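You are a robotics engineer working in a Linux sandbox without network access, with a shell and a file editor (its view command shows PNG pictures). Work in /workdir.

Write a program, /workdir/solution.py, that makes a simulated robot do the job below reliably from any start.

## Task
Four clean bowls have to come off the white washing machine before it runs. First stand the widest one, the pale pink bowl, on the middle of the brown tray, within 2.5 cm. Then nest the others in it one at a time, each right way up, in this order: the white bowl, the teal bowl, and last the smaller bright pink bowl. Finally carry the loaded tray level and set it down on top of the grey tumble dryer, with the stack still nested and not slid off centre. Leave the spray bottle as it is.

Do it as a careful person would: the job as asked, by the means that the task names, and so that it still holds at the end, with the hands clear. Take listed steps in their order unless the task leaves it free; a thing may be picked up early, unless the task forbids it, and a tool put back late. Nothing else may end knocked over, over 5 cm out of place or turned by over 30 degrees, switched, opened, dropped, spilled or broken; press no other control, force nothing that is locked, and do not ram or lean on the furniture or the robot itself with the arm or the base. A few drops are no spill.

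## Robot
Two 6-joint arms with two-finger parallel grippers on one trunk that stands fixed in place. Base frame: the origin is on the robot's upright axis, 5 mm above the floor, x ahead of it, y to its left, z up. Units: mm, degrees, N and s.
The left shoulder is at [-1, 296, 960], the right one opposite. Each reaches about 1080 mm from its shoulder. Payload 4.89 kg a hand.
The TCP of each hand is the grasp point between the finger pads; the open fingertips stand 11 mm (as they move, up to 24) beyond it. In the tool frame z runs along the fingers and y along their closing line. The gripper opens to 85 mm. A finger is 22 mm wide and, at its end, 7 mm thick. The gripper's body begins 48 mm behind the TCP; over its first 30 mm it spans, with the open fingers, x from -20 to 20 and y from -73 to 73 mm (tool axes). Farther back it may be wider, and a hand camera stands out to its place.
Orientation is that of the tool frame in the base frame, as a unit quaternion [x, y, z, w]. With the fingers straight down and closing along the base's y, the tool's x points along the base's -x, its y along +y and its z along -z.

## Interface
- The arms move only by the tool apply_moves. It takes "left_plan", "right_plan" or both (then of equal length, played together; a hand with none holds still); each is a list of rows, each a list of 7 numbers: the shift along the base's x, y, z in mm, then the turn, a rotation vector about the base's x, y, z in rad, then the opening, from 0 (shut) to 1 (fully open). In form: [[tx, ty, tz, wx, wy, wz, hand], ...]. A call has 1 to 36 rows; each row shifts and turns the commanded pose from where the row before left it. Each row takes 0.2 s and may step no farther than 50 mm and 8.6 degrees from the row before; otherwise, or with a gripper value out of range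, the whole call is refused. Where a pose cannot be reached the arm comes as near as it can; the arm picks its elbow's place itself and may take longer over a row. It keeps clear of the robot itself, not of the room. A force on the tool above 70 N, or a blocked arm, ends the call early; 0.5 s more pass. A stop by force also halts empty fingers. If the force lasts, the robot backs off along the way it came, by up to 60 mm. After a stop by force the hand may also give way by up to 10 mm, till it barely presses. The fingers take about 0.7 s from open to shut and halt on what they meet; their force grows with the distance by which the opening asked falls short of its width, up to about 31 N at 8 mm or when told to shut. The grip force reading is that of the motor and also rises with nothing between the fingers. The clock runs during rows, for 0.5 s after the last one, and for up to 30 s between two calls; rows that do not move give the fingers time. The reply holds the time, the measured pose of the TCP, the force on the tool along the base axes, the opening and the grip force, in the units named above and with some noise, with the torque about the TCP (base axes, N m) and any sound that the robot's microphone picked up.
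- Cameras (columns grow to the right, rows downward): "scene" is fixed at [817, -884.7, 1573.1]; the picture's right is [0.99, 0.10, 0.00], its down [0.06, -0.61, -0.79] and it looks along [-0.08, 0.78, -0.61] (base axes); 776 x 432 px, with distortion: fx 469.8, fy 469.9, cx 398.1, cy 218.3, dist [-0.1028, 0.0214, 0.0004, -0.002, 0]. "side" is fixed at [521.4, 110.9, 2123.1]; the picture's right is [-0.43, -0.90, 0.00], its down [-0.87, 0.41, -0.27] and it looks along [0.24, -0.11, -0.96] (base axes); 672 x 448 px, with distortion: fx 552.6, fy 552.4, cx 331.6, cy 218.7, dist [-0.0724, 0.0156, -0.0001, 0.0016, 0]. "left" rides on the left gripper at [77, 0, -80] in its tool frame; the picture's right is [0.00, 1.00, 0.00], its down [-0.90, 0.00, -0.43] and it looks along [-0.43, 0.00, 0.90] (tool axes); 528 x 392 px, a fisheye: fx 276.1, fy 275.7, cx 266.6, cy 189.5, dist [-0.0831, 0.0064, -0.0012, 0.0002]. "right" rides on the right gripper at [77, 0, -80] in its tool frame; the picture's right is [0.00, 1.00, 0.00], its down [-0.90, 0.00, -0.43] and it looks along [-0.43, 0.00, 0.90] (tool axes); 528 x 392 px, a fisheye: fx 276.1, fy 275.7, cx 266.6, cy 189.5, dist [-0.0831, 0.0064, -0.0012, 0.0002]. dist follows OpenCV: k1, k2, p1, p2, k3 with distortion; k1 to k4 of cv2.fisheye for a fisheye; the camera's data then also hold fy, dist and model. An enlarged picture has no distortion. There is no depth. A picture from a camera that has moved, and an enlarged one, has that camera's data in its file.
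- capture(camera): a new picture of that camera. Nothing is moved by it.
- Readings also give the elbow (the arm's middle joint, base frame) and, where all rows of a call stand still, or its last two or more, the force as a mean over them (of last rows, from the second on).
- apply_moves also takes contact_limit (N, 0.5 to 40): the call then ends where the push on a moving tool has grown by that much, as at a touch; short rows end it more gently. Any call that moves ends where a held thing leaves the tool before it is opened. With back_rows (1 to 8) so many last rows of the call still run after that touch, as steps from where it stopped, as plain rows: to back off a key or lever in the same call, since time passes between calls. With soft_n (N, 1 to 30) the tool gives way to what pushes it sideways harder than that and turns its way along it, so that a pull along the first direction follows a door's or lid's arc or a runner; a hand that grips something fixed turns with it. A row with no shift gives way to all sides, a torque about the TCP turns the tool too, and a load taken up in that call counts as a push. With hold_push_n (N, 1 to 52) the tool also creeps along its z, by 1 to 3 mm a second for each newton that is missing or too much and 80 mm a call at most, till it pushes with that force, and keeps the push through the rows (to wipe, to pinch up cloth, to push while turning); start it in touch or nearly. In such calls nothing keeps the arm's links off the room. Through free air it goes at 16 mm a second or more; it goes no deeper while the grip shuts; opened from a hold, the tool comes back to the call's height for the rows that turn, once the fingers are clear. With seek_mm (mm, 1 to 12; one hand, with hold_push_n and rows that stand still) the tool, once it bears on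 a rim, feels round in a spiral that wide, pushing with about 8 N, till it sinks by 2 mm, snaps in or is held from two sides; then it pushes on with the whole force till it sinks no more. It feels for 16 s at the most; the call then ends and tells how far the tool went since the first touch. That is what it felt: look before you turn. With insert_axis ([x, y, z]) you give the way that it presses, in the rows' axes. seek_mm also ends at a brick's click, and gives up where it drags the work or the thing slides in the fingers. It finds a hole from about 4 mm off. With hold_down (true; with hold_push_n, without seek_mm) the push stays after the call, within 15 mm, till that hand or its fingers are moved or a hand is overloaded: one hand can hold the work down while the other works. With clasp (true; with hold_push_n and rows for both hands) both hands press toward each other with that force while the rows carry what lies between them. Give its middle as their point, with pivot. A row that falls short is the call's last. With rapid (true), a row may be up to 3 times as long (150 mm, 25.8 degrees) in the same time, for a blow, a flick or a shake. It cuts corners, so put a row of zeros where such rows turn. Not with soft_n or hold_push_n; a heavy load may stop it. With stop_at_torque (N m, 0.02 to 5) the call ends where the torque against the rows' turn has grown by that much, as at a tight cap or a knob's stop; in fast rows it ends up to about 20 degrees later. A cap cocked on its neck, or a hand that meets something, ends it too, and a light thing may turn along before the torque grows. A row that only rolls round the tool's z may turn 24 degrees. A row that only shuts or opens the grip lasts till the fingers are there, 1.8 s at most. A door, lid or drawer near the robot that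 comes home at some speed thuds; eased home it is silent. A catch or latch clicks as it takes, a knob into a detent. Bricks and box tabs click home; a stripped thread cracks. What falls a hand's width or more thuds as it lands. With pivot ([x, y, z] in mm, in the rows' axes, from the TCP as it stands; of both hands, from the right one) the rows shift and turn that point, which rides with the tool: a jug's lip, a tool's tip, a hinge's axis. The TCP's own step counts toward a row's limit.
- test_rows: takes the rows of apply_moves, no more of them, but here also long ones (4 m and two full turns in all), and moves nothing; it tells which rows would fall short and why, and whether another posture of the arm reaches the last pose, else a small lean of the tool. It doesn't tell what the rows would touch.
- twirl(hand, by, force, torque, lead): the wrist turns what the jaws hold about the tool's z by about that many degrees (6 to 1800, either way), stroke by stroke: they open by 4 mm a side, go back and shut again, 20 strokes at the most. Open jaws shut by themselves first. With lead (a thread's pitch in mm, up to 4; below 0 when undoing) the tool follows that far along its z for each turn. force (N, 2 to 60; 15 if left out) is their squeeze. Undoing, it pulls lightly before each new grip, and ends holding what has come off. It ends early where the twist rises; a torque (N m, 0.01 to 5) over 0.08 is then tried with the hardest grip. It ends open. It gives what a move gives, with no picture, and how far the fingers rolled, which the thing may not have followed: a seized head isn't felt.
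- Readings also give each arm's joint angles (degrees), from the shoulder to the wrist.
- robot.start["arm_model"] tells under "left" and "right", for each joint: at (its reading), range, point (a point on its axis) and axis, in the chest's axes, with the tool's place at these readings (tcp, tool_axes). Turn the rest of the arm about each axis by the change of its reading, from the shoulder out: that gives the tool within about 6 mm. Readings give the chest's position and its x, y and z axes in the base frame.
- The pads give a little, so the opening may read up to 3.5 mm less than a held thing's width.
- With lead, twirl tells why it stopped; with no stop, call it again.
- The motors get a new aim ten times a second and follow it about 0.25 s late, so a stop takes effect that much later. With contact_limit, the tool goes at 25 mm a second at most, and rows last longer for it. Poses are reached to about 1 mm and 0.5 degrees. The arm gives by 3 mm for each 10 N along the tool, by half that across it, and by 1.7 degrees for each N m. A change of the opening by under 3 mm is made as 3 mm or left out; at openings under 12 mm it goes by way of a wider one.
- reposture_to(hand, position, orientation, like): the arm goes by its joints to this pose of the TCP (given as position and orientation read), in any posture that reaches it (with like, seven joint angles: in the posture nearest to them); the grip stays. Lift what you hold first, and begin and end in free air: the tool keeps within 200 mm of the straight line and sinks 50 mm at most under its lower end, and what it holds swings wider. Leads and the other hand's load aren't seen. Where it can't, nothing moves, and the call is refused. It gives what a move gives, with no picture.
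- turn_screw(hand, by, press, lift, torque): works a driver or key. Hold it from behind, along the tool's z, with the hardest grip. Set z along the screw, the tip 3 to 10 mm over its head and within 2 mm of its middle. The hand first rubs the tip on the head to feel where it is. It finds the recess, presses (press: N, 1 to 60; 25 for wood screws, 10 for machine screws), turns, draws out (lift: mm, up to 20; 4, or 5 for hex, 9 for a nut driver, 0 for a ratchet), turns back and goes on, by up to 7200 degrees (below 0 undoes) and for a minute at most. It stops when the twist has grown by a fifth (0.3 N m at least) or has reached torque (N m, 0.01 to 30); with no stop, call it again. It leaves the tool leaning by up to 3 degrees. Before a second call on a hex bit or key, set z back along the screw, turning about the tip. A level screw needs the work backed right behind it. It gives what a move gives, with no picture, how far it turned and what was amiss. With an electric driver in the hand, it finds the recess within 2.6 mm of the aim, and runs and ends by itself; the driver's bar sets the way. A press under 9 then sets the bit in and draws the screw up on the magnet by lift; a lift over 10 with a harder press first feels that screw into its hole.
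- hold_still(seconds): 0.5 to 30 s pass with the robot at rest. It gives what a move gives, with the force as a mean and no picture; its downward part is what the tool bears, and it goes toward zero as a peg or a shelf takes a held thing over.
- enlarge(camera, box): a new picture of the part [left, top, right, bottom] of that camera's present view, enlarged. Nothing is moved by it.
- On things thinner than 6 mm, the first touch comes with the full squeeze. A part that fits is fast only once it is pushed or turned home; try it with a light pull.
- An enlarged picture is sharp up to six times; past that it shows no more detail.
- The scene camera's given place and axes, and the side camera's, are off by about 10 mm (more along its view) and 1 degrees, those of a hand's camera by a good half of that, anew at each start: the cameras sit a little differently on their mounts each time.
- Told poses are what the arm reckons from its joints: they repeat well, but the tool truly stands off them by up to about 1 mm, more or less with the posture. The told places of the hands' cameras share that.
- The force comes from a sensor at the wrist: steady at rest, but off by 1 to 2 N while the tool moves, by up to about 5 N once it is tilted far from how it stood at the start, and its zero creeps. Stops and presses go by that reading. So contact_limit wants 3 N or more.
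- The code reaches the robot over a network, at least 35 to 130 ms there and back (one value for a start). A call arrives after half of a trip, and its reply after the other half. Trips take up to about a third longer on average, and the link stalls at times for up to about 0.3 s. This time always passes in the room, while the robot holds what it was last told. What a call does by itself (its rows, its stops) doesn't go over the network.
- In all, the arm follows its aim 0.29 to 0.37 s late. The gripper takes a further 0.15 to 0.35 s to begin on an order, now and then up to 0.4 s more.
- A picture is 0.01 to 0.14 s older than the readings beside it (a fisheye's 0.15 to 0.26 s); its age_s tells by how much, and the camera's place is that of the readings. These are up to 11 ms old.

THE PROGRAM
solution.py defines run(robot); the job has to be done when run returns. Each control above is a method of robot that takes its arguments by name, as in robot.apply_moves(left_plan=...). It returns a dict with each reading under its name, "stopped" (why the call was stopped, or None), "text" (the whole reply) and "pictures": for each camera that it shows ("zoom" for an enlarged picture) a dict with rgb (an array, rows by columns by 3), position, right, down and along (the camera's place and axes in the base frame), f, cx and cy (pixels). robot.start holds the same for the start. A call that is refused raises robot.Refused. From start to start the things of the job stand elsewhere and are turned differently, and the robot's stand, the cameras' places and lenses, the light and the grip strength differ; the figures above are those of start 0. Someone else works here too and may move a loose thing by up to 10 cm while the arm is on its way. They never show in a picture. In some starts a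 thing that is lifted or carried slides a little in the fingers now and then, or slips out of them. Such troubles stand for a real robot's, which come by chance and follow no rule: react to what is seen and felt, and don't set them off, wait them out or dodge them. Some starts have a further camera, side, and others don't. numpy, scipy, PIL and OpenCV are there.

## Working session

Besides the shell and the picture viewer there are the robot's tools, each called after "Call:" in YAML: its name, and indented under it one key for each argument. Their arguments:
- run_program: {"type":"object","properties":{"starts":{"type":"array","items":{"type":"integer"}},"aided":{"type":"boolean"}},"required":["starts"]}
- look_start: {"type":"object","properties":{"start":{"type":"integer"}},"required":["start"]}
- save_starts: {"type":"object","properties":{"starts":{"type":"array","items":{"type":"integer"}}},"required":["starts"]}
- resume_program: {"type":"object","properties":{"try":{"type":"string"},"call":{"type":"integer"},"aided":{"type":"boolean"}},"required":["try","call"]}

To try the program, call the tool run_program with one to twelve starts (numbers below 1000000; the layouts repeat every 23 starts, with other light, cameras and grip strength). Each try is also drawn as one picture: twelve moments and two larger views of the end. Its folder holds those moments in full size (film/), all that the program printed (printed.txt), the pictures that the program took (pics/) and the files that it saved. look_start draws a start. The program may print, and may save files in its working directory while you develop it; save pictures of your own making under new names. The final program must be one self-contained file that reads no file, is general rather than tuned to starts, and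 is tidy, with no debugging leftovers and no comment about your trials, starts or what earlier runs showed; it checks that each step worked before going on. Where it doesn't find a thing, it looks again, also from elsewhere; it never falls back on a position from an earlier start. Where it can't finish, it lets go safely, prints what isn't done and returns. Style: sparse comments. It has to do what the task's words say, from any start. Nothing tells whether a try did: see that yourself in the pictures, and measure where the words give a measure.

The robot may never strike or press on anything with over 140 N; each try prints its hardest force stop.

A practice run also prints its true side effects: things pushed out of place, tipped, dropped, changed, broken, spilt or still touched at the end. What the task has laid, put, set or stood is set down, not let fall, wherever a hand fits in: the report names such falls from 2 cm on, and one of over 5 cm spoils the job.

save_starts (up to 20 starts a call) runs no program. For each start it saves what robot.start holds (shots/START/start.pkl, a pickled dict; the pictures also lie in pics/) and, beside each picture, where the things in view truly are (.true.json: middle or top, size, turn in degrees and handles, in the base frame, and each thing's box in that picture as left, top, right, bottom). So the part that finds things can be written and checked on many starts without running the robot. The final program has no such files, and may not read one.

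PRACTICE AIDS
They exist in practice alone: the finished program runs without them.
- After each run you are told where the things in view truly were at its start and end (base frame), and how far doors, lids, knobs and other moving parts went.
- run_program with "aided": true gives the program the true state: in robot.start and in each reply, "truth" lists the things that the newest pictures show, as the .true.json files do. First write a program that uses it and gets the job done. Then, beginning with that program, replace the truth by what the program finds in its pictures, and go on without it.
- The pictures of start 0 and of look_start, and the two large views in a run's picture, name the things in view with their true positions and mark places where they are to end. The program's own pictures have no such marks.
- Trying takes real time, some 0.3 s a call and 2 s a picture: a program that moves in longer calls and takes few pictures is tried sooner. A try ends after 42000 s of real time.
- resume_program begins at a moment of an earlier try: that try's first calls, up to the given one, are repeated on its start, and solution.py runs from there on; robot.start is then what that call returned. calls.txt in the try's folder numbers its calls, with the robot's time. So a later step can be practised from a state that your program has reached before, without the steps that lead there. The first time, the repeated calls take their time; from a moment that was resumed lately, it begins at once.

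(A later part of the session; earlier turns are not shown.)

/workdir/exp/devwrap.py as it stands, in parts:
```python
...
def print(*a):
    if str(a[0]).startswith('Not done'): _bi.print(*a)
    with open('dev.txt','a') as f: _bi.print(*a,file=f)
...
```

Call:
run_program:
  starts: [1012,1013,1014,1015,1016,1017,1018,1019,1020,1021,1022,1023]
  aided: false

```text
start 1012: the program ran to its end; ended at 280 s after 163 calls; force stops 0; side effects: none; picture: runs/024_start1012/film.png
truly, at the start (base frame, mm): manicure bowl middle [901.0, -41.0, 884.0], turned -99.0 degrees; stone tray middle [739.0, -8.0, 867.0], turned -95.0 degrees; rinse bowl middle [1005.0, -268.0, 882.0], turned 88.0 degrees; mixing bowl middle [654.0, -295.0, 882.0], turned -155.0 degrees; mixing bowl middle [808.0, -352.0, 882.0], turned 175.0 degrees; tumble dryer top top [936.0, 460.0, 856.0], turned -95.0 degrees; washing machine program dial middle [601.0, -147.0, 783.0], turned to -0.0 degrees (shut 0.0, open 315.0); washing machine soap drawer middle [708.0, 24.0, 776.0], slid to 0.0 (shut 0.0, open 200.0)
truly, at the end (base frame, mm): manicure bowl middle [768.0, 358.0, 888.0], turned -95.0 degrees; stone tray middle [773.0, 356.0, 867.0], turned -95.0 degrees; rinse bowl middle [772.0, 359.0, 893.0], turned 89.0 degrees; mixing bowl middle [772.0, 359.0, 912.0], turned -155.0 degrees; mixing bowl middle [772.0, 359.0, 929.0], turned 176.0 degrees; tumble dryer top top [936.0, 460.0, 856.0], turned -95.0 degrees; tumble dryer start button middle [623.0, 232.0, 767.0], slid to -0.0 (shut 0.0, open 2.0); tumble dryer power button middle [633.0, 337.0, 767.0], slid to -0.0 (shut 0.0, open 2.0); tumble dryer program dial middle [638.0, 492.0, 783.0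], turned to -0.0 degrees (shut 0.0, open 315.0); washing machine soap drawer middle [708.0, 24.0, 776.0], slid to 0.0 (shut 0.0, open 200.0); glass cleaner spray trigger middle [1064.0, 602.0, 1081.0], turned to -0.0 degrees (shut 0.0, open 20.0)
truly, parts that move: washing machine program dial turns from 0 (shut) to 315 (open) degrees: -0 at the start, -0 to -0 on the way, -0 at the end; washing machine soap drawer slides from 0 (shut) to 200 (open) mm: 0 at the start, 0 to 0 on the way, 0 at the end; tumble dryer program dial turns from 0 (shut) to 315 (open) degrees: -0 at the start, -0 to -0 on the way, -0 at the end; washing machine power button slides from 0 (shut) to 2 (open) mm: -0 at the start, -0 to -0 on the way, -0 at the end; tumble dryer power button slides from 0 (shut) to 2 (open) mm: -0 at the start, -0 to -0 on the way, -0 at the end; tumble dryer start button slides from 0 (shut) to 2 (open) mm: -0 at the start, -0 to -0 on the way, -0 at the end; washing machine start button slides from 0 (shut) to 2 (open) mm: -0 at the start, -0 to -0 on the way, -0 at the end; tumble dryer water tank slides from 0 (shut) to 200 (open) mm: 0 at the start, 0 to 0 on the way, 0 at the end

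start 1013: the program ran to its end; ended at 269 s after 169 calls; force stops 0; side effects: none; picture: runs/024_start1013/film.png
truly, at the start (base frame, mm): manicure bowl middle [1017.0, -77.0, 876.0], turned 30.0 degrees; stone tray middle [786.0, -63.0, 859.0], turned -75.0 degrees; rinse bowl middle [1021.0, -293.0, 873.0], turned -136.0 degrees; mixing bowl middle [696.0, -335.0, 873.0], turned -44.0 degrees; mixing bowl middle [850.0, -420.0, 873.0], turned -179.0 degrees; tumble dryer top top [884.0, 401.0, 848.0], turned -89.0 degrees; washing machine program dial middle [621.0, -241.0, 774.0], turned to -0.0 degrees (shut 0.0, open 315.0)
truly, at the end (base frame, mm): manicure bowl middle [797.0, 331.0, 880.0], turned 26.0 degrees; stone tray middle [802.0, 331.0, 859.0], turned -75.0 degrees; rinse bowl middle [800.0, 334.0, 884.0], turned -139.0 degrees; mixing bowl middle [800.0, 334.0, 903.0], turned -46.0 degrees; mixing bowl middle [800.0, 334.0, 921.0], turned -179.0 degrees; tumble dryer top top [884.0, 401.0, 848.0], turned -89.0 degrees; glass cleaner spray trigger middle [867.0, 648.0, 1073.0], turned to -0.0 degrees (shut 0.0, open 20.0); glass cleaner spray middle [868.0, 611.0, 982.0], turned -89.0 degrees; tumble dryer power button middle [597.0, 244.0, 758.0], slid to -0.0 (shut 0.0, open 2.0); tumble dryer start button middle [599.0, 139.0, 758.0], slid to -0.0 (shut 0.0, open 2.0); tumble dryer program dial middle [585.0, 399.0, 774.0], turned to -0.0 degrees (shut 0.0, open 315.0); hand towel middle [1052.0, 318.0, 1312.0], its own corners [[986.0, 415.0, 1301.0], [987.0, 406.0, 1306.0], [969.0, 405.0, 1311.0], [997.0, 412.0, 1318.0]], 28% lying open; tumble dryer water tank middle [662.0, 584.0, 766.0], slid to 0.0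 (shut 0.0, open 200.0); hand towel middle [1046.0, 568.0, 1312.0], its own corners [[980.0, 665.0, 1301.0], [980.0, 656.0, 1306.0], [963.0, 655.0, 1311.0], [990.0, 662.0, 1318.0]], 29% lying open
truly, parts that move: washing machine program dial turns from 0 (shut) to 315 (open) degrees: -0 at the start, -0 to -0 on the way, -0 at the end; tumble dryer power button slides from 0 (shut) to 2 (open) mm: -0 at the start, -0 to -0 on the way, -0 at the end; tumble dryer start button slides from 0 (shut) to 2 (open) mm: -0 at the start, -0 to -0 on the way, -0 at the end; washing machine power button slides from 0 (shut) to 2 (open) mm: -0 at the start, -0 to -0 on the way, -0 at the end; washing machine start button slides from 0 (shut) to 2 (open) mm: -0 at the start, -0 to -0 on the way, -0 at the end; washing machine soap drawer slides from 0 (shut) to 200 (open) mm: 0 at the start, 0 to 0 on the way, 0 at the end; tumble dryer program dial turns from 0 (shut) to 315 (open) degrees: -0 at the start, -0 to -0 on the way, -0 at the end; tumble dryer water tank slides from 0 (shut) to 200 (open) mm: 0 at the start, 0 to 0 on the way, 0 at the end

start 1014: the program ran to its end; ended at 272 s after 165 calls; force stops 0; side effects: none; picture: runs/024_start1014/film.png
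truly, at the start (base frame, mm): manicure bowl middle [1035.0, -65.0, 881.0], turned -150.0 degrees; stone tray middle [754.0, -78.0, 864.0], turned 25.0 degrees; rinse bowl middle [1018.0, -272.0, 879.0], turned 112.0 degrees; mixing bowl middle [694.0, -332.0, 879.0], turned 178.0 degrees; mixing bowl middle [847.0, -370.0, 879.0], turned -65.0 degrees; tumble dryer top top [914.0, 451.0, 853.0], turned -92.0 degrees; washing machine program dial middle [615.0, -175.0, 780.0], turned to -0.0 degrees (shut 0.0, open 315.0)
truly, at the end (base frame, mm): manicure bowl middle [823.0, 315.0, 885.0], turned -162.0 degrees; stone tray middle [827.0, 312.0, 864.0], turned 13.0 degrees; rinse bowl middle [827.0, 316.0, 890.0], turned 103.0 degrees; mixing bowl middle [827.0, 316.0, 909.0], turned 167.0 degrees; mixing bowl middle [827.0, 315.0, 928.0], turned -75.0 degrees; tumble dryer top top [914.0, 451.0, 853.0], turned -92.0 degrees; hand towel middle [1077.0, 359.0, 1317.0], its own corners [[1017.0, 459.0, 1306.0], [1017.0, 450.0, 1312.0], [999.0, 450.0, 1317.0], [1027.0, 456.0, 1323.0]], 28% lying open; glass cleaner spray trigger middle [980.0, 696.0, 1078.0], turned to -0.0 degrees (shut 0.0, open 20.0); tumble dryer start button middle [615.0, 205.0, 764.0], slid to -0.0 (shut 0.0, open 2.0); glass cleaner spray middle [979.0, 660.0, 988.0], turned -92.0 degrees; tumble dryer power button middle [618.0, 310.0, 764.0], slid to -0.0 (shut 0.0, open 2.0); hand towel middle [1085.0, 608.0, 1317.0], its own corners [[1025.0, 709.0, 1306.0], [1025.0, 700.0, 1312.0], [1007.0, 700.0, 1317.0], [1035.0, 706.0, 1323.0]], 29% lying open; tumble dryer program dial middle [615.0, 465.0, 780.0], turned to -0.0 degrees (shut 0.0, open 315.0); washing machine soap drawer middle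 [712.0, 3.0, 773.0], slid to 0.0 (shut 0.0, open 200.0); hand towel middle [1069.0, 109.0, 1317.0], its own corners [[1009.0, 210.0, 1306.0], [1009.0, 200.0, 1312.0], [991.0, 200.0, 1317.0], [1019.0, 206.0, 1323.0]], 28% lying open; tumble dryer water tank middle [703.0, 646.0, 772.0], slid to 0.0 (shut 0.0, open 200.0)
truly, parts that move: washing machine program dial turns from 0 (shut) to 315 (open) degrees: -0 at the start, -0 to -0 on the way, -0 at the end; washing machine power button slides from 0 (shut) to 2 (open) mm: -0 at the start, -0 to -0 on the way, -0 at the end; washing machine start button slides from 0 (shut) to 2 (open) mm: -0 at the start, -0 to -0 on the way, -0 at the end; washing machine soap drawer slides from 0 (shut) to 200 (open) mm: 0 at the start, 0 to 0 on the way, 0 at the end; tumble dryer start button slides from 0 (shut) to 2 (open) mm: -0 at the start, -0 to -0 on the way, -0 at the end; tumble dryer program dial turns from 0 (shut) to 315 (open) degrees: -0 at the start, -0 to -0 on the way, -0 at the end; tumble dryer power button slides from 0 (shut) to 2 (open) mm: -0 at the start, -0 to -0 on the way, -0 at the end; washing machine door turns from 0 (shut) to 130 (open) degrees: 0 at the start, 0 to 0 on the way, 0 at the end

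start 1015: the program ran to its end; ended at 271 s after 166 calls; force stops 0; side effects: none; picture: runs/024_start1015/film.png
truly, at the start (base frame, mm): manicure bowl middle [1029.0, -12.0, 872.0], turned -6.0 degrees; stone tray middle [787.0, -69.0, 855.0], turned -54.0 degrees; rinse bowl middle [1044.0, -272.0, 870.0], turned -69.0 degrees; mixing bowl middle [717.0, -324.0, 870.0], turned -29.0 degrees; mixing bowl middle [898.0, -378.0, 870.0], turned 96.0 degrees; tumble dryer top top [879.0, 470.0, 844.0], turned -86.0 degrees; washing machine program dial middle [639.0, -181.0, 771.0], turned to -0.0 degrees (shut 0.0, open 315.0)
truly, at the end (base frame, mm): manicure bowl middle [755.0, 358.0, 876.0], turned -24.0 degrees; stone tray middle [758.0, 356.0, 855.0], turned -71.0 degrees; rinse bowl middle [759.0, 357.0, 881.0], turned -87.0 degrees; mixing bowl middle [759.0, 357.0, 899.0], turned -46.0 degrees; mixing bowl middle [759.0, 357.0, 916.0], turned 80.0 degrees; tumble dryer top top [879.0, 470.0, 844.0], turned -86.0 degrees; tumble dryer power button middle [597.0, 302.0, 755.0], slid to -0.0 (shut 0.0, open 2.0); tumble dryer start button middle [604.0, 198.0, 755.0], slid to -0.0 (shut 0.0, open 2.0); glass cleaner spray trigger middle [870.0, 717.0, 1069.0], turned to -0.0 degrees (shut 0.0, open 20.0); tumble dryer program dial middle [580.0, 457.0, 771.0], turned to -0.0 degrees (shut 0.0, open 315.0); glass cleaner spray middle [872.0, 680.0, 979.0], turned -86.0 degrees; hand towel middle [1050.0, 393.0, 1308.0], its own corners [[981.0, 488.0, 1297.0], [982.0, 478.0, 1303.0], [964.0, 477.0, 1307.0], [991.0, 485.0, 1314.0]], 28% lying open; tumble dryer water tank middle [651.0, 645.0, 763.0], slid to 0.0 (shut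 0.0, open 200.0); washing machine soap drawer middle [719.0, 5.0, 764.0], slid to 0.0 (shut 0.0, open 200.0)
truly, parts that move: washing machine program dial turns from 0 (shut) to 315 (open) degrees: -0 at the start, -0 to -0 on the way, -0 at the end; washing machine power button slides from 0 (shut) to 2 (open) mm: -0 at the start, -0 to -0 on the way, -0 at the end; washing machine start button slides from 0 (shut) to 2 (open) mm: -0 at the start, -0 to -0 on the way, -0 at the end; washing machine soap drawer slides from 0 (shut) to 200 (open) mm: 0 at the start, 0 to 0 on the way, 0 at the end; tumble dryer start button slides from 0 (shut) to 2 (open) mm: -0 at the start, -0 to -0 on the way, -0 at the end; tumble dryer program dial turns from 0 (shut) to 315 (open) degrees: -0 at the start, -0 to -0 on the way, -0 at the end; tumble dryer water tank slides from 0 (shut) to 200 (open) mm: 0 at the start, 0 to 0 on the way, 0 at the end; glass cleaner spray trigger turns from 0 (shut) to 20 (open) degrees: -0 at the start, -0 to -0 on the way, -0 at the end

start 1016: the program ran to its end; ended at 266 s after 162 calls; force stops 0; side effects: none; picture: runs/024_start1016/film.png
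truly, at the start (base frame, mm): manicure bowl middle [951.0, -4.0, 877.0], turned 104.0 degrees; stone tray middle [748.0, 34.0, 860.0], turned 91.0 degrees; rinse bowl middle [1010.0, -176.0, 875.0], turned 10.0 degrees; mixing bowl middle [697.0, -240.0, 875.0], turned 91.0 degrees; mixing bowl middle [856.0, -315.0, 875.0], turned -175.0 degrees; tumble dryer top top [843.0, 507.0, 849.0], turned -85.0 degrees; washing machine program dial middle [617.0, -149.0, 776.0], turned to -0.0 degrees (shut 0.0, open 315.0)
truly, at the end (base frame, mm): manicure bowl middle [732.0, 409.0, 881.0], turned 109.0 degrees; stone tray middle [735.0, 413.0, 860.0], turned 94.0 degrees; rinse bowl middle [735.0, 412.0, 886.0], turned 15.0 degrees; mixing bowl middle [735.0, 412.0, 901.0], turned 94.0 degrees; mixing bowl middle [735.0, 412.0, 920.0], turned -172.0 degrees; tumble dryer top top [843.0, 507.0, 849.0], turned -85.0 degrees; tumble dryer power button middle [565.0, 333.0, 760.0], slid to -0.0 (shut 0.0, open 2.0); glass cleaner spray trigger middle [947.0, 651.0, 1074.0], turned to -0.0 degrees (shut 0.0, open 20.0); tumble dryer start button middle [574.0, 228.0, 760.0], slid to -0.0 (shut 0.0, open 2.0); tumble dryer program dial middle [544.0, 487.0, 776.0], turned to -0.0 degrees (shut 0.0, open 315.0); glass cleaner spray middle [950.0, 614.0, 984.0], turned -85.0 degrees; hand towel middle [1016.0, 433.0, 1313.0], its own corners [[944.0, 527.0, 1302.0], [945.0, 517.0, 1308.0], [928.0, 516.0, 1312.0], [955.0, 524.0, 1319.0]], 28% lying open; tumble dryer water tank middle [611.0, 676.0, 768.0], slid to 0.0 (shut 0.0, open 200.0)
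truly, parts that move: washing machine program dial turns from 0 (shut) to 315 (open) degrees: -0 at the start, -0 to -0 on the way, -0 at the end; washing machine soap drawer slides from 0 (shut) to 200 (open) mm: 0 at the start, 0 to 0 on the way, 0 at the end; washing machine power button slides from 0 (shut) to 2 (open) mm: -0 at the start, -0 to -0 on the way, -0 at the end; washing machine start button slides from 0 (shut) to 2 (open) mm: -0 at the start, -0 to -0 on the way, -0 at the end; tumble dryer start button slides from 0 (shut) to 2 (open) mm: -0 at the start, -0 to -0 on the way, -0 at the end; tumble dryer program dial turns from 0 (shut) to 315 (open) degrees: -0 at the start, -0 to -0 on the way, -0 at the end; tumble dryer water tank slides from 0 (shut) to 200 (open) mm: 0 at the start, 0 to 0 on the way, 0 at the end; glass cleaner spray trigger turns from 0 (shut) to 20 (open) degrees: -0 at the start, -0 to -0 on the way, -0 at the end

start 1017: the program ran to its end; ended at 261 s after 164 calls; force stops 0; side effects: none; picture: runs/024_start1017/film.png
truly, at the start (base frame, mm): manicure bowl middle [755.0, -649.0, 878.0], turned -1.0 degrees; stone tray middle [539.0, -551.0, 861.0], turned -126.0 degrees; rinse bowl middle [685.0, -897.0, 875.0], turned -27.0 degrees; mixing bowl middle [380.0, -716.0, 875.0], turned -35.0 degrees; mixing bowl middle [508.0, -867.0, 875.0], turned -146.0 degrees; tumble dryer top top [1024.0, -200.0, 850.0], turned -128.0 degrees
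truly, at the end (base frame, mm): manicure bowl middle [885.0, -186.0, 882.0], turned 0.0 degrees; stone tray middle [882.0, -191.0, 861.0], turned -127.0 degrees; rinse bowl middle [886.0, -189.0, 886.0], turned -24.0 degrees; mixing bowl middle [886.0, -189.0, 905.0], turned -35.0 degrees; mixing bowl middle [885.0, -189.0, 924.0], turned -145.0 degrees; tumble dryer top top [1024.0, -200.0, 850.0], turned -128.0 degrees; tumble dryer program dial middle [793.0, -10.0, 776.0], turned to -0.0 degrees (shut 0.0, open 315.0); glass cleaner spray trigger middle [1189.0, -177.0, 1075.0], turned to -0.0 degrees (shut 0.0, open 20.0); tumble dryer water tank middle [971.0, 82.0, 768.0], slid to 0.0 (shut 0.0, open 200.0); glass cleaner spray middle [1167.0, -206.0, 985.0], turned -128.0 degrees; tumble dryer start button middle [637.0, -219.0, 760.0], slid to -0.0 (shut 0.0, open 2.0); hand towel middle [1100.0, -372.0, 1314.0], its own corners [[1112.0, -255.0, 1303.0], [1106.0, -263.0, 1308.0], [1092.0, -252.0, 1313.0], [1118.0, -264.0, 1320.0]], 28% lying open
truly, parts that move: tumble dryer power button slides from 0 (shut) to 2 (open) mm: -0 at the start, -0 to -0 on the way, -0 at the end; washing machine program dial turns from 0 (shut) to 315 (open) degrees: -0 at the start, -0 to -0 on the way, -0 at the end; washing machine power button slides from 0 (shut) to 2 (open) mm: -0 at the start, -0 to -0 on the way, -0 at the end; tumble dryer start button slides from 0 (shut) to 2 (open) mm: -0 at the start, -0 to -0 on the way, -0 at the end; washing machine soap drawer slides from 0 (shut) to 200 (open) mm: 0 at the start, 0 to 0 on the way, 0 at the end; washing machine start button slides from 0 (shut) to 2 (open) mm: -0 at the start, -0 to -0 on the way, -0 at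 the end; tumble dryer program dial turns from 0 (shut) to 315 (open) degrees: -0 at the start, -0 to -0 on the way, -0 at the end; tumble dryer water tank slides from 0 (shut) to 200 (open) mm: 0 at the start, 0 to 0 on the way, 0 at the end

start 1018: the program ran to its end; ended at 274 s after 165 calls; force stops 0; side effects: none; picture: runs/024_start1018/film.png
truly, at the start (base frame, mm): manicure bowl middle [836.0, -43.0, 884.0], turned 155.0 degrees; stone tray middle [608.0, 70.0, 866.0], turned -150.0 degrees; rinse bowl middle [675.0, -259.0, 881.0], turned -47.0 degrees; mixing bowl middle [395.0, -60.0, 881.0], turned 131.0 degrees; mixing bowl middle [476.0, -230.0, 881.0], turned -23.0 degrees; tumble dryer top top [1117.0, 316.0, 855.0], turned -139.0 degrees; laundry liquid bottle middle [505.0, -328.0, 1399.0], turned -139.0 degrees; washing machine program dial middle [456.0, 106.0, 782.0], turned to -0.0 degrees (shut 0.0, open 315.0); washing powder box middle [633.0, -365.0, 1405.0], turned -140.0 degrees; washing machine soap drawer middle [652.0, 157.0, 775.0], slid to 0.0 (shut 0.0, open 200.0); washing powder box middle [759.0, -256.0, 1405.0], turned -139.0 degrees; washing machine start button middle [266.0, -72.0, 766.0], slid to -0.0 (shut 0.0, open 2.0); washing machine power button middle [345.0, -2.0, 766.0], slid to -0.0 (shut 0.0, open 2.0)
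truly, at the end (base frame, mm): manicure bowl middle [916.0, 354.0, 888.0], turned 165.0 degrees; stone tray middle [921.0, 351.0, 866.0], turned -138.0 degrees; rinse bowl middle [921.0, 352.0, 892.0], turned -37.0 degrees; mixing bowl middle [921.0, 352.0, 906.0], turned 143.0 degrees; mixing bowl middle [921.0, 352.0, 921.0], turned -11.0 degrees; tumble dryer top top [1117.0, 316.0, 855.0], turned -139.0 degrees; washing machine soap drawer middle [652.0, 157.0, 775.0], slid to 0.0 (shut 0.0, open 200.0); tumble dryer program dial middle [923.0, 544.0, 782.0], turned to -0.0 degrees (shut 0.0, open 315.0); washing machine program dial middle [456.0, 106.0, 782.0], turned to -0.0 degrees (shut 0.0, open 315.0); hand towel middle [974.0, -31.0, 1320.0], its own corners [[1006.0, 82.0, 1308.0], [999.0, 75.0, 1314.0], [987.0, 89.0, 1319.0], [1010.0, 72.0, 1325.0]], 28% lying open
truly, parts that move: washing machine program dial turns from 0 (shut) to 315 (open) degrees: -0 at the start, -0 to -0 on the way, -0 at the end; washing machine soap drawer slides from 0 (shut) to 200 (open) mm: 0 at the start, 0 to 0 on the way, 0 at the end; washing machine start button slides from 0 (shut) to 2 (open) mm: -0 at the start, -0 to -0 on the way, -0 at the end; washing machine power button slides from 0 (shut) to 2 (open) mm: -0 at the start, -0 to -0 on the way, -0 at the end; tumble dryer program dial turns from 0 (shut) to 315 (open) degrees: -0 at the start, -0 to -0 on the way, -0 at the end; tumble dryer water tank slides from 0 (shut) to 200 (open) mm: 0 at the start, 0 to 0 on the way, 0 at the end; tumble dryer door turns from 0 (shut) to 130 (open) degrees: 0 at the start, 0 to 0 on the way, 0 at the end

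start 1019: the program ran to its end; ended at 268 s after 163 calls; force stops 0; side effects: none; picture: runs/024_start1019/film.png
truly, at the start (base frame, mm): manicure bowl middle [993.0, -8.0, 888.0], turned 133.0 degrees; stone tray middle [778.0, -34.0, 871.0], turned -84.0 degrees; rinse bowl middle [1040.0, -212.0, 885.0], turned 7.0 degrees; mixing bowl middle [732.0, -286.0, 885.0], turned -176.0 degrees; mixing bowl middle [891.0, -342.0, 885.0], turned 31.0 degrees; tumble dryer top top [869.0, 516.0, 860.0], turned -86.0 degrees
truly, at the end (base frame, mm): manicure bowl middle [733.0, 388.0, 892.0], turned 134.0 degrees; stone tray middle [737.0, 390.0, 871.0], turned -84.0 degrees; rinse bowl middle [734.0, 389.0, 896.0], turned 5.0 degrees; mixing bowl middle [734.0, 389.0, 911.0], turned -175.0 degrees; mixing bowl middle [734.0, 389.0, 926.0], turned 32.0 degrees; tumble dryer top top [869.0, 516.0, 860.0], turned -86.0 degrees; tumble dryer power button middle [589.0, 345.0, 770.0], slid to -0.0 (shut 0.0, open 2.0); tumble dryer start button middle [597.0, 241.0, 770.0], slid to -0.0 (shut 0.0, open 2.0); tumble dryer program dial middle [570.0, 499.0, 786.0], turned to -0.0 degrees (shut 0.0, open 315.0); hand towel middle [1041.0, 441.0, 1324.0], its own corners [[970.0, 535.0, 1313.0], [971.0, 526.0, 1318.0], [954.0, 524.0, 1323.0], [981.0, 533.0, 1330.0]], 28% lying open; tumble dryer water tank middle [639.0, 688.0, 778.0], slid to 0.0 (shut 0.0, open 200.0); washing machine soap drawer middle [714.0, 49.0, 779.0], slid to 0.0 (shut 0.0, open 200.0)
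truly, parts that move: washing machine program dial turns from 0 (shut) to 315 (open) degrees: -0 at the start, -0 to -0 on the way, -0 at the end; washing machine power button slides from 0 (shut) to 2 (open) mm: -0 at the start, -0 to -0 on the way, -0 at the end; washing machine start button slides from 0 (shut) to 2 (open) mm: -0 at the start, -0 to -0 on the way, -0 at the end; washing machine soap drawer slides from 0 (shut) to 200 (open) mm: 0 at the start, 0 to 0 on the way, 0 at the end; tumble dryer start button slides from 0 (shut) to 2 (open) mm: -0 at the start, -0 to -0 on the way, -0 at the end; tumble dryer program dial turns from 0 (shut) to 315 (open) degrees: -0 at the start, -0 to -0 on the way, -0 at the end; tumble dryer water tank slides from 0 (shut) to 200 (open) mm: 0 at the start, 0 to 0 on the way, 0 at the end; glass cleaner spray trigger turns from 0 (shut) to 20 (open) degrees: -0 at the start, -0 to -0 on the way, -0 at the end

start 1020: the program ran to its end; ended at 272 s after 163 calls; force stops 0; side effects: none; picture: runs/024_start1020/film.png
truly, at the start (base frame, mm): manicure bowl middle [1011.0, -109.0, 880.0], turned 26.0 degrees; stone tray middle [704.0, -83.0, 863.0], turned 87.0 degrees; rinse bowl middle [1003.0, -296.0, 878.0], turned 22.0 degrees; mixing bowl middle [691.0, -354.0, 878.0], turned 82.0 degrees; mixing bowl middle [905.0, -450.0, 878.0], turned 95.0 degrees; tumble dryer top top [868.0, 398.0, 852.0], turned -87.0 degrees; washing machine program dial middle [621.0, -250.0, 779.0], turned to -0.0 degrees (shut 0.0, open 315.0)
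truly, at the end (base frame, mm): manicure bowl middle [767.0, 314.0, 884.0], turned 27.0 degrees; stone tray middle [774.0, 316.0, 863.0], turned 88.0 degrees; rinse bowl middle [770.0, 317.0, 889.0], turned 24.0 degrees; mixing bowl middle [770.0, 317.0, 907.0], turned 83.0 degrees; mixing bowl middle [769.0, 317.0, 926.0], turned 95.0 degrees; tumble dryer top top [868.0, 398.0, 852.0], turned -87.0 degrees; glass cleaner spray trigger middle [978.0, 497.0, 1077.0], turned to -0.0 degrees (shut 0.0, open 20.0); glass cleaner spray middle [980.0, 460.0, 987.0], turned -87.0 degrees; tumble dryer power button middle [584.0, 234.0, 763.0], slid to -0.0 (shut 0.0, open 2.0); tumble dryer program dial middle [568.0, 388.0, 779.0], turned to -0.0 degrees (shut 0.0, open 315.0); tumble dryer start button middle [590.0, 129.0, 763.0], slid to -0.0 (shut 0.0, open 2.0); hand towel middle [1038.0, 319.0, 1316.0], its own corners [[970.0, 415.0, 1305.0], [970.0, 405.0, 1311.0], [953.0, 404.0, 1315.0], [980.0, 412.0, 1322.0]], 28% lying open; tumble dryer water tank middle [642.0, 575.0, 771.0], slid to 0.0 (shut 0.0, open 200.0); hand towel middle [1025.0, 569.0, 1316.0], its own corners [[957.0, 665.0, 1305.0], [958.0, 655.0, 1311.0], [940.0, 654.0, 1315.0], [967.0, 662.0, 1322.0]], 29% lying open
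truly, parts that move: washing machine program dial turns from 0 (shut) to 315 (open) degrees: -0 at the start, -0 to -0 on the way, -0 at the end; glass cleaner spray trigger turns from 0 (shut) to 20 (open) degrees: -0 at the start, -0 to -0 on the way, -0 at the end; washing machine power button slides from 0 (shut) to 2 (open) mm: -0 at the start, -0 to -0 on the way, -0 at the end; washing machine soap drawer slides from 0 (shut) to 200 (open) mm: 0 at the start, 0 to 0 on the way, 0 at the end; washing machine start button slides from 0 (shut) to 2 (open) mm: -0 at the start, -0 to -0 on the way, -0 at the end; tumble dryer start button slides from 0 (shut) to 2 (open) mm: -0 at the start, -0 to -0 on the way, -0 at the end; tumble dryer power button slides from 0 (shut) to 2 (open) mm: -0 at the start, -0 to -0 on the way, -0 at the end; tumble dryer program dial turns from 0 (shut) to 315 (open) degrees: -0 at the start, -0 to -0 on the way, -0 at the end

start 1021: the program ran to its end; ended at 273 s after 161 calls; force stops 0; side effects: none; picture: runs/024_start1021/film.png
truly, at the start (base frame, mm): manicure bowl middle [968.0, -76.0, 878.0], turned 118.0 degrees; stone tray middle [746.0, -74.0, 861.0], turned 90.0 degrees; rinse bowl middle [950.0, -294.0, 875.0], turned -175.0 degrees; mixing bowl middle [644.0, -334.0, 875.0], turned -7.0 degrees; mixing bowl middle [800.0, -435.0, 875.0], turned 175.0 degrees; tumble dryer top top [927.0, 377.0, 850.0], turned -95.0 degrees; washing machine program dial middle [592.0, -231.0, 776.0], turned to -0.0 degrees (shut 0.0, open 315.0); washing machine power button middle [587.0, -386.0, 760.0], slid to -0.0 (shut 0.0, open 2.0); washing machine soap drawer middle [699.0, -59.0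, 769.0], slid to 0.0 (shut 0.0, open 200.0)
truly, at the end (base frame, mm): manicure bowl middle [809.0, 305.0, 882.0], turned 113.0 degrees; stone tray middle [813.0, 308.0, 861.0], turned 89.0 degrees; rinse bowl middle [813.0, 307.0, 886.0], turned -175.0 degrees; mixing bowl middle [813.0, 307.0, 905.0], turned -5.0 degrees; mixing bowl middle [812.0, 307.0, 920.0], turned 175.0 degrees; tumble dryer top top [927.0, 377.0, 850.0], turned -95.0 degrees; tumble dryer power button middle [623.0, 253.0, 760.0], slid to -0.0 (shut 0.0, open 2.0); tumble dryer start button middle [614.0, 148.0, 760.0], slid to -0.0 (shut 0.0, open 2.0); tumble dryer program dial middle [629.0, 408.0, 776.0], turned to -0.0 degrees (shut 0.0, open 315.0); glass cleaner spray trigger middle [1014.0, 617.0, 1075.0], turned to -0.0 degrees (shut 0.0, open 20.0); glass cleaner spray middle [1011.0, 581.0, 985.0], turned -95.0 degrees; hand towel middle [1084.0, 275.0, 1314.0], its own corners [[1030.0, 379.0, 1303.0], [1029.0, 370.0, 1309.0], [1012.0, 371.0, 1313.0], [1040.0, 375.0, 1320.0]], 28% lying open; tumble dryer water tank middle [727.0, 583.0, 768.0], slid to 0.0 (shut 0.0, open 200.0); washing machine soap drawer middle [699.0, -59.0, 769.0], slid to 0.0 (shut 0.0, open 200.0); hand towel middle [1106.0, 524.0, 1314.0], its own corners [[1052.0, 628.0, 1303.0], [1051.0, 619.0, 1309.0], [1034.0, 620.0, 1313.0], [1062.0, 624.0, 1320.0]], 29% lying open
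truly, parts that move: washing machine program dial turns from 0 (shut) to 315 (open) degrees: -0 at the start, -0 to -0 on the way, -0 at the end; washing machine power button slides from 0 (shut) to 2 (open) mm: -0 at the start, -0 to -0 on the way, -0 at the end; washing machine soap drawer slides from 0 (shut) to 200 (open) mm: 0 at the start, 0 to 0 on the way, 0 at the end; tumble dryer program dial turns from 0 (shut) to 315 (open) degrees: -0 at the start, -0 to -0 on the way, -0 at the end; washing machine start button slides from 0 (shut) to 2 (open) mm: -0 at the start, -0 to -0 on the way, -0 at the end; tumble dryer power button slides from 0 (shut) to 2 (open) mm: -0 at the start, -0 to -0 on the way, -0 at the end; tumble dryer start button slides from 0 (shut) to 2 (open) mm: -0 at the start, -0 to -0 on the way, -0 at the end; tumble dryer water tank slides from 0 (shut) to 200 (open) mm: 0 at the start, 0 to 0 on the way, 0 at the end

start 1022: the program ran to its end; ended at 280 s after 173 calls; force stops 0; side effects: none; picture: runs/024_start1022/film.png
truly, at the start (base frame, mm): manicure bowl middle [1077.0, -305.0, 877.0], turned 61.0 degrees; stone tray middle [721.0, -165.0, 860.0], turned -102.0 degrees; rinse bowl middle [906.0, -314.0, 875.0], turned 177.0 degrees; mixing bowl middle [671.0, -391.0, 875.0], turned 177.0 degrees; mixing bowl middle [844.0, -457.0, 875.0], turned 140.0 degrees; tumble dryer top top [911.0, 387.0, 849.0], turned -93.0 degrees; laundry liquid bottle middle [939.0, -501.0, 1393.0], turned -93.0 degrees
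truly, at the end (base frame, mm): manicure bowl middle [783.0, 307.0, 881.0], turned 71.0 degrees; stone tray middle [786.0, 305.0, 860.0], turned -93.0 degrees; rinse bowl middle [787.0, 307.0, 886.0], turned -172.0 degrees; mixing bowl middle [787.0, 307.0, 901.0], turned -172.0 degrees; mixing bowl middle [786.0, 307.0, 921.0], turned 149.0 degrees; tumble dryer top top [911.0, 387.0, 849.0], turned -93.0 degrees; glass cleaner spray trigger middle [866.0, 637.0, 1074.0], turned to -0.0 degrees (shut 0.0, open 20.0); glass cleaner spray middle [864.0, 600.0, 984.0], turned -93.0 degrees; tumble dryer power button middle [612.0, 254.0, 760.0], slid to -0.0 (shut 0.0, open 2.0); tumble dryer program dial middle [612.0, 409.0, 776.0], turned to -0.0 degrees (shut 0.0, open 315.0); tumble dryer start button middle [606.0, 149.0, 760.0], slid to -0.0 (shut 0.0, open 2.0); hand towel middle [1072.0, 290.0, 1313.0], its own corners [[1014.0, 392.0, 1302.0], [1014.0, 383.0, 1308.0], [996.0, 384.0, 1312.0], [1024.0, 388.0, 1319.0]], 28% lying open; tumble dryer water tank middle [705.0, 587.0, 768.0], slid to 0.0 (shut 0.0, open 200.0); hand towel middle [1086.0, 540.0, 1313.0], its own corners [[1029.0, 642.0, 1302.0], [1028.0, 633.0, 1308.0], [1010.0, 633.0, 1312.0], [1039.0, 638.0, 1319.0]], 29% lying open
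truly, parts that move: washing machine program dial turns from 0 (shut) to 315 (open) degrees: -0 at the start, -0 to -0 on the way, -0 at the end; tumble dryer start button slides from 0 (shut) to 2 (open) mm: -0 at the start, -0 to -0 on the way, -0 at the end; tumble dryer power button slides from 0 (shut) to 2 (open) mm: -0 at the start, -0 to -0 on the way, -0 at the end; washing machine soap drawer slides from 0 (shut) to 200 (open) mm: 0 at the start, 0 to 0 on the way, 0 at the end; washing machine power button slides from 0 (shut) to 2 (open) mm: -0 at the start, -0 to -0 on the way, -0 at the end; washing machine start button slides from 0 (shut) to 2 (open) mm: -0 at the start, -0 to -0 on the way, -0 at the end; tumble dryer program dial turns from 0 (shut) to 315 (open) degrees: -0 at the start, -0 to -0 on the way, -0 at the end; washing machine door turns from 0 (shut) to 130 (open) degrees: 0 at the start, 0 to 0 on the way, 0 at the end

start 1023: the program ran to its end; ended at 372 s after 252 calls; force stops 0; side effects: none; picture: runs/024_start1023/film.png
truly, at the start (base frame, mm): manicure bowl middle [883.0, -135.0, 887.0], turned -96.0 degrees; stone tray middle [720.0, -124.0, 870.0], turned -94.0 degrees; rinse bowl middle [895.0, -337.0, 885.0], turned 176.0 degrees; mixing bowl middle [646.0, -413.0, 885.0], turned 44.0 degrees; mixing bowl middle [825.0, -478.0, 885.0], turned 169.0 degrees; tumble dryer top top [911.0, 363.0, 859.0], turned -94.0 degrees; washing machine start button middle [576.0, -510.0, 770.0], slid to -0.0 (shut 0.0, open 2.0); washing machine program dial middle [586.0, -250.0, 786.0], turned to -0.0 degrees (shut 0.0, open 315.0); washing machine soap drawer middle [691.0, -77.0, 779.0],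 slid to 0.0 (shut 0.0, open 200.0)
truly, at the end (base frame, mm): manicure bowl middle [777.0, 287.0, 891.0], turned -97.0 degrees; stone tray middle [781.0, 287.0, 870.0], turned -93.0 degrees; rinse bowl middle [783.0, 286.0, 896.0], turned 174.0 degrees; mixing bowl middle [783.0, 286.0, 910.0], turned 45.0 degrees; mixing bowl middle [783.0, 286.0, 928.0], turned 165.0 degrees; tumble dryer top top [911.0, 363.0, 859.0], turned -94.0 degrees; tumble dryer power button middle [609.0, 235.0, 770.0], slid to -0.0 (shut 0.0, open 2.0); tumble dryer start button middle [602.0, 130.0, 770.0], slid to -0.0 (shut 0.0, open 2.0); tumble dryer program dial middle [612.0, 390.0, 786.0], turned to -0.0 degrees (shut 0.0, open 315.0); glass cleaner spray trigger middle [986.0, 606.0, 1084.0], turned to -0.0 degrees (shut 0.0, open 20.0); glass cleaner spray middle [984.0, 569.0, 994.0], turned -94.0 degrees; hand towel middle [1070.0, 264.0, 1323.0], its own corners [[1014.0, 367.0, 1312.0], [1013.0, 358.0, 1318.0], [996.0, 359.0, 1322.0], [1024.0, 363.0, 1329.0]], 28% lying open; tumble dryer water tank middle [708.0, 567.0, 778.0], slid to 0.0 (shut 0.0, open 200.0); washing machine soap drawer middle [691.0, -77.0, 779.0], slid to 0.0 (shut 0.0, open 200.0)
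truly, parts that move: washing machine start button slides from 0 (shut) to 2 (open) mm: -0 at the start, -0 to -0 on the way, -0 at the end; washing machine program dial turns from 0 (shut) to 315 (open) degrees: -0 at the start, -0 to -0 on the way, -0 at the end; washing machine soap drawer slides from 0 (shut) to 200 (open) mm: 0 at the start, 0 to 0 on the way, 0 at the end; tumble dryer start button slides from 0 (shut) to 2 (open) mm: -0 at the start, -0 to -0 on the way, -0 at the end; tumble dryer power button slides from 0 (shut) to 2 (open) mm: -0 at the start, -0 to -0 on the way, -0 at the end; washing machine power button slides from 0 (shut) to 2 (open) mm: -0 at the start, -0 to -0 on the way, -0 at the end; tumble dryer program dial turns from 0 (shut) to 315 (open) degrees: -0 at the start, -0 to -0 on the way, -0 at the end; tumble dryer water tank slides from 0 (shut) to 200 (open) mm: 0 at the start, 0 to 0 on the way, 0 at the end
```

```bash
cd /workdir && cp solution.py old/final_a.py && cat > tmp/judge.py <<'EOF'
import numpy as np,sys
# rows: start, pale xyz, tray xyz, tray yaw, white xyz, teal xyz, pink xyz, dryer xyz, dryer yaw
for l in sys.stdin:
    if not l.strip(): continue
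    v=np.array(l.split(),float); s=int(v[0]); p,t,ty,w,te,pk,d,dy=v[1:4],v[4:7],v[7],v[8:11],v[11:14],v[14:17],v[17:20],v[20]
    R=lambda a:np.array([[np.cos(a),-np.sin(a)],[np.sin(a),np.cos(a)]])
    c=(np.array([[1,1],[1,-1],[-1,1],[-1,-1]])*[130,80])@R(np.radians(ty)).T+t[:2]
    m=([290,275]-abs((c-d[:2])@R(np.radians(dy)))).min()
    print(s,'off centre %.1f'%np.hypot(*(p-t)[:2]),'nest offsets',[round(float(np.hypot(*(b-p)[:2])),1) for b in(w,te,pk)],'heights',[int(b[2]-t[2]) for b in(p,w,te,pk)],'tray z',int(t[2]-d[2]),'margin %.0f'%m)
EOF
python tmp/judge.py <<'EOF'
1012 768 358 888 773 356 867 -95 772 359 893 772 359 912 772 359 929 936 460 856 -95
1013 797 331 880 802 331 859 -75 800 334 884 800 334 903 800 334 921 884 401 848 -89
1014 823 315 885 827 312 864 13 827 316 890 827 316 909 827 315 928 914 451 853 -92
1015 755 358 876 758 356 855 -71 759 357 881 759 357 899 759 357 916 879 470 844 -86
1016 732 409 881 735 413 860 94 735 412 886 735 412 901 735 412 920 843 507 849 -85
1017 885 -186 882 882 -191 861 -127 886 -189 886 886 -189 905 885 -189 924 1024 -200 850 -128
1018 916 354 888 921 351 866 -138 921 352 892 921 352 906 921 352 921 1117 316 855 -139
1019 733 388 892 737 390 871 -84 734 389 896 734 389 911 734 389 926 869 516 860 -86
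1020 767 314 884 774 316 863 88 770 317 889 770 317 907 769 317 926 868 398 852 -87
1021 809 305 882 813 308 861 89 813 307 886 813 307 905 812 307 920 927 377 850 -95
1022 783 307 881 786 305 860 -93 787 307 886 787 307 901 786 307 921 911 387 849 -93
1023 777 287 891 781 287 870 -93 783 286 896 783 286 910 783 286 928 911 363 859 -94
EOF
wc -c runs/024*/printed.txt | tail -13; grep -h -v "changed by as much" runs/024*/calls.txt | awk 'NF>4' | cut -c1-160 | head; awk 'NF>4' runs/024_start1023/calls.txt | cut -c1-130
```

```text
1012 off centre 5.4 nest offsets [4.1, 4.1, 4.1] heights [21, 26, 45, 62] tray z 11 margin 42
1013 off centre 5.0 nest offsets [4.2, 4.2, 4.2] heights [21, 25, 44, 62] tray z 11 margin 76
1014 off centre 5.0 nest offsets [4.1, 4.1, 4.0] heights [21, 26, 45, 64] tray z 11 margin 37
1015 off centre 3.6 nest offsets [4.1, 4.1, 4.1] heights [21, 26, 44, 61] tray z 11 margin 35
1016 off centre 5.0 nest offsets [4.2, 4.2, 4.2] heights [21, 26, 41, 60] tray z 11 margin 74
1017 off centre 5.8 nest offsets [3.2, 3.2, 3.0] heights [21, 25, 44, 63] tray z 11 margin 75
1018 off centre 5.8 nest offsets [5.4, 5.4, 5.4] heights [22, 26, 40, 55] tray z 11 margin 34
1019 off centre 4.5 nest offsets [1.4, 1.4, 1.4] heights [21, 25, 40, 55] tray z 11 margin 41
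1020 off centre 7.3 nest offsets [4.2, 4.2, 3.6] heights [21, 26, 44, 63] tray z 11 margin 77
1021 off centre 5.0 nest offsets [4.5, 4.5, 3.6] heights [21, 25, 44, 59] tray z 11 margin 76
1022 off centre 3.6 nest offsets [4.0, 4.0, 3.0] heights [21, 26, 41, 61] tray z 11 margin 72
1023 off centre 4.0 nest offsets [6.1, 6.1, 6.1] heights [21, 26, 40, 58] tray z 11 margin 68
0 runs/024_start1012/printed.txt
0 runs/024_start1013/printed.txt
0 runs/024_start1014/printed.txt
0 runs/024_start1015/printed.txt
0 runs/024_start1016/printed.txt
0 runs/024_start1017/printed.txt
0 runs/024_start1018/printed.txt
0 runs/024_start1019/printed.txt
0 runs/024_start1020/printed.txt
0 runs/024_start1021/printed.txt
0 runs/024_start1022/printed.txt
0 runs/024_start1023/printed.txt
0 total
```

View /workdir/runs/024_start1023/film.png

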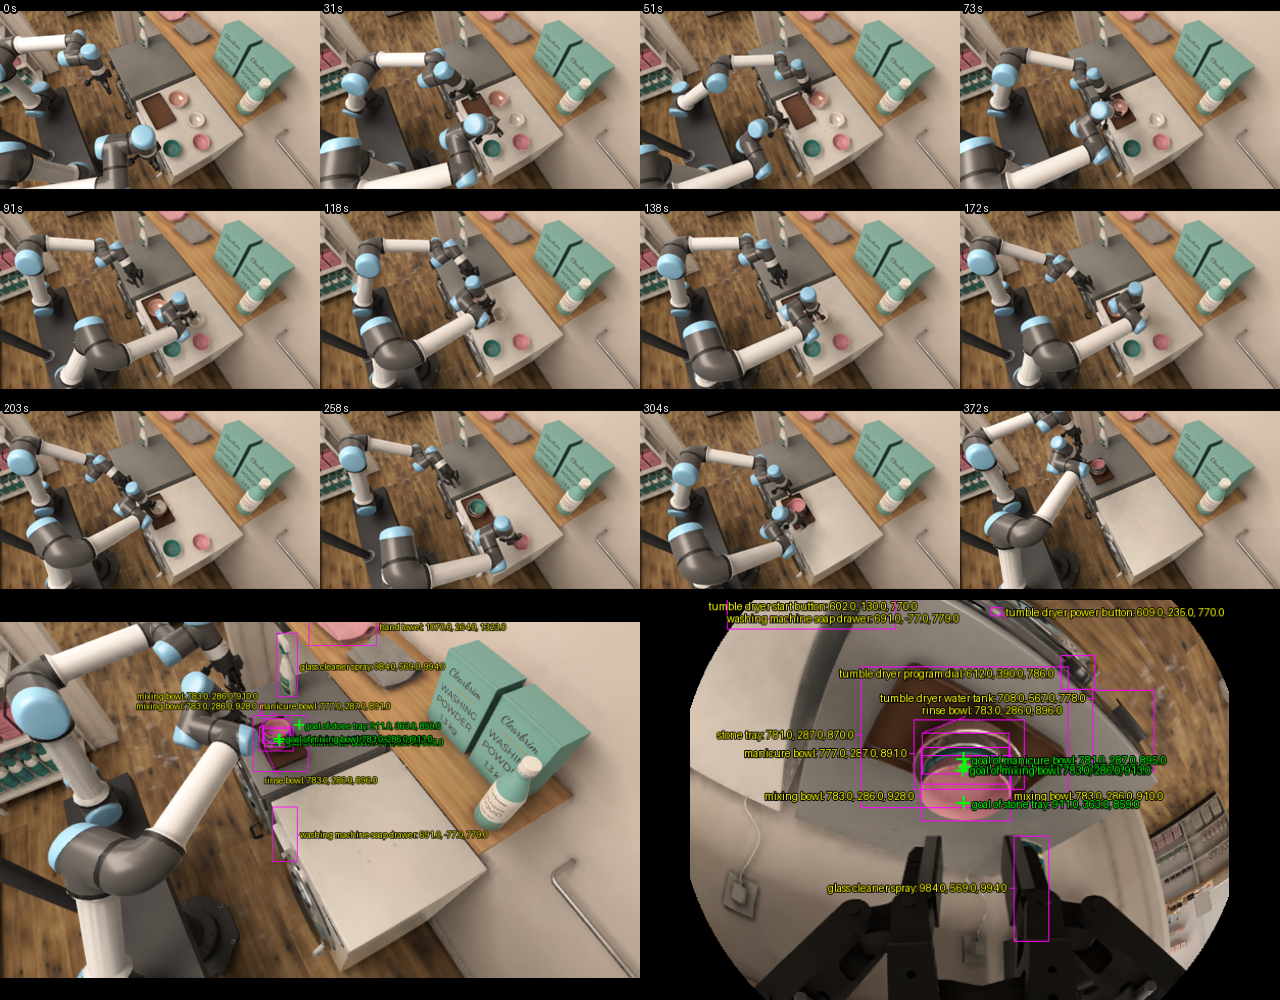

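```bash
cd /workdir && ls runs/024_start1023/pics | grep png | tr '\n' ' ' | cut -c1-2200; cat mont.py | head -20
```

```text
000_left.png 000_right.png 000_scene.png 000_side.png 001_zoom.png 002_zoom.png 003_zoom.png 004_zoom.png 008_left.png 009_right.png 012_left.png 013_right.png 014_zoom.png 016_zoom.png 017_zoom.png 018_zoom.png 019_zoom.png 021_zoom.png 022_zoom.png 023_zoom.png 027_left.png 028_right.png 031_left.png 036_left.png 037_right.png 038_zoom.png 042_left.png 043_right.png 044_zoom.png 049_left.png 050_right.png 051_zoom.png 059_left.png 060_right.png 061_zoom.png 066_left.png 067_right.png 069_right.png 074_left.png 075_right.png 082_left.png 083_right.png 084_zoom.png 085_zoom.png 086_zoom.png 087_zoom.png 088_zoom.png 089_zoom.png 090_zoom.png 092_zoom.png 093_zoom.png 094_zoom.png 096_left.png 097_right.png 098_zoom.png 099_zoom.png 101_zoom.png 102_zoom.png 103_zoom.png 104_zoom.png 105_zoom.png 106_zoom.png 107_zoom.png 108_zoom.png 109_zoom.png 110_zoom.png 113_left.png 114_right.png 115_zoom.png 116_zoom.png 120_left.png 121_right.png 122_zoom.png 123_zoom.png 124_zoom.png 129_left.png 130_right.png 132_right.png 133_zoom.png 134_zoom.png 135_zoom.png 136_zoom.png 140_left.png 141_right.png 142_zoom.png 143_zoom.png 144_zoom.png 145_zoom.png 146_zoom.png 147_zoom.png 151_left.png 152_right.png 155_right.png 159_left.png 160_right.png 164_left.png 165_right.png 171_left.png 172_right.png 179_left.png 180_right.png 181_zoom.png 184_left.png 185_right.png 187_right.png 192_left.png 193_right.png 196_left.png 197_right.png 203_left.png 204_right.png 211_left.png 212_right.png 216_left.png 217_right.png 220_right.png 224_left.png 225_right.png 227_left.png 228_right.png 234_left.png 235_right.png 242_left.png 243_right.png 249_left.png 250_right.png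 262_left.png 263_right.png 264_left.png 265_right.png 266_zoom.png 267_zoom.png 272_left.png 273_right.png 285_left.png 286_right.png 287_left.png 288_right.png 289_zoom.png 290_zoom.png 
import sys,cv2,numpy as np
def mont(files,out,cols,w,labels=None):
    ims=[]
    for i,f in enumerate(files):
        im=cv2.imread(f) if isinstance(f,str) else f
        im=cv2.resize(im,(w,int(im.shape[0]*w/im.shape[1])),interpolation=cv2.INTER_AREA if w<im.shape[1] else cv2.INTER_CUBIC)
        cv2.putText(im,str(labels[i] if labels else (f[-28:] if isinstance(f,str) else i)),(3,14),0,0.45,(0,255,255),1)
        ims.append(im)
    h=max(i.shape[0] for i in ims)
    ims=[np.pad(i,((0,h-i.shape[0]),(0,0),(0,0))) for i in ims]
    while len(ims)%cols: ims.append(ims[0]*0)
    cv2.imwrite(out,np.vstack([np.hstack(ims[i:i+cols]) for i in range(0,len(ims),cols)]))
if __name__=='__main__':
    mont(sys.argv[4:],sys.argv[1],int(sys.argv[2]),int(sys.argv[3]))
```

```bash
cd /workdir/runs/024_start1023/pics && python /workdir/mont.py /workdir/tmp/v.png 4 420 074_left.png 075_right.png 082_left.png 083_right.png 096_left.png 097_right.png 113_left.png 114_right.png 120_left.png 121_right.png 130_right.png 132_right.png 140_left.png 141_right.png 155_right.png 160_right.png
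```

```text
(no output)
```

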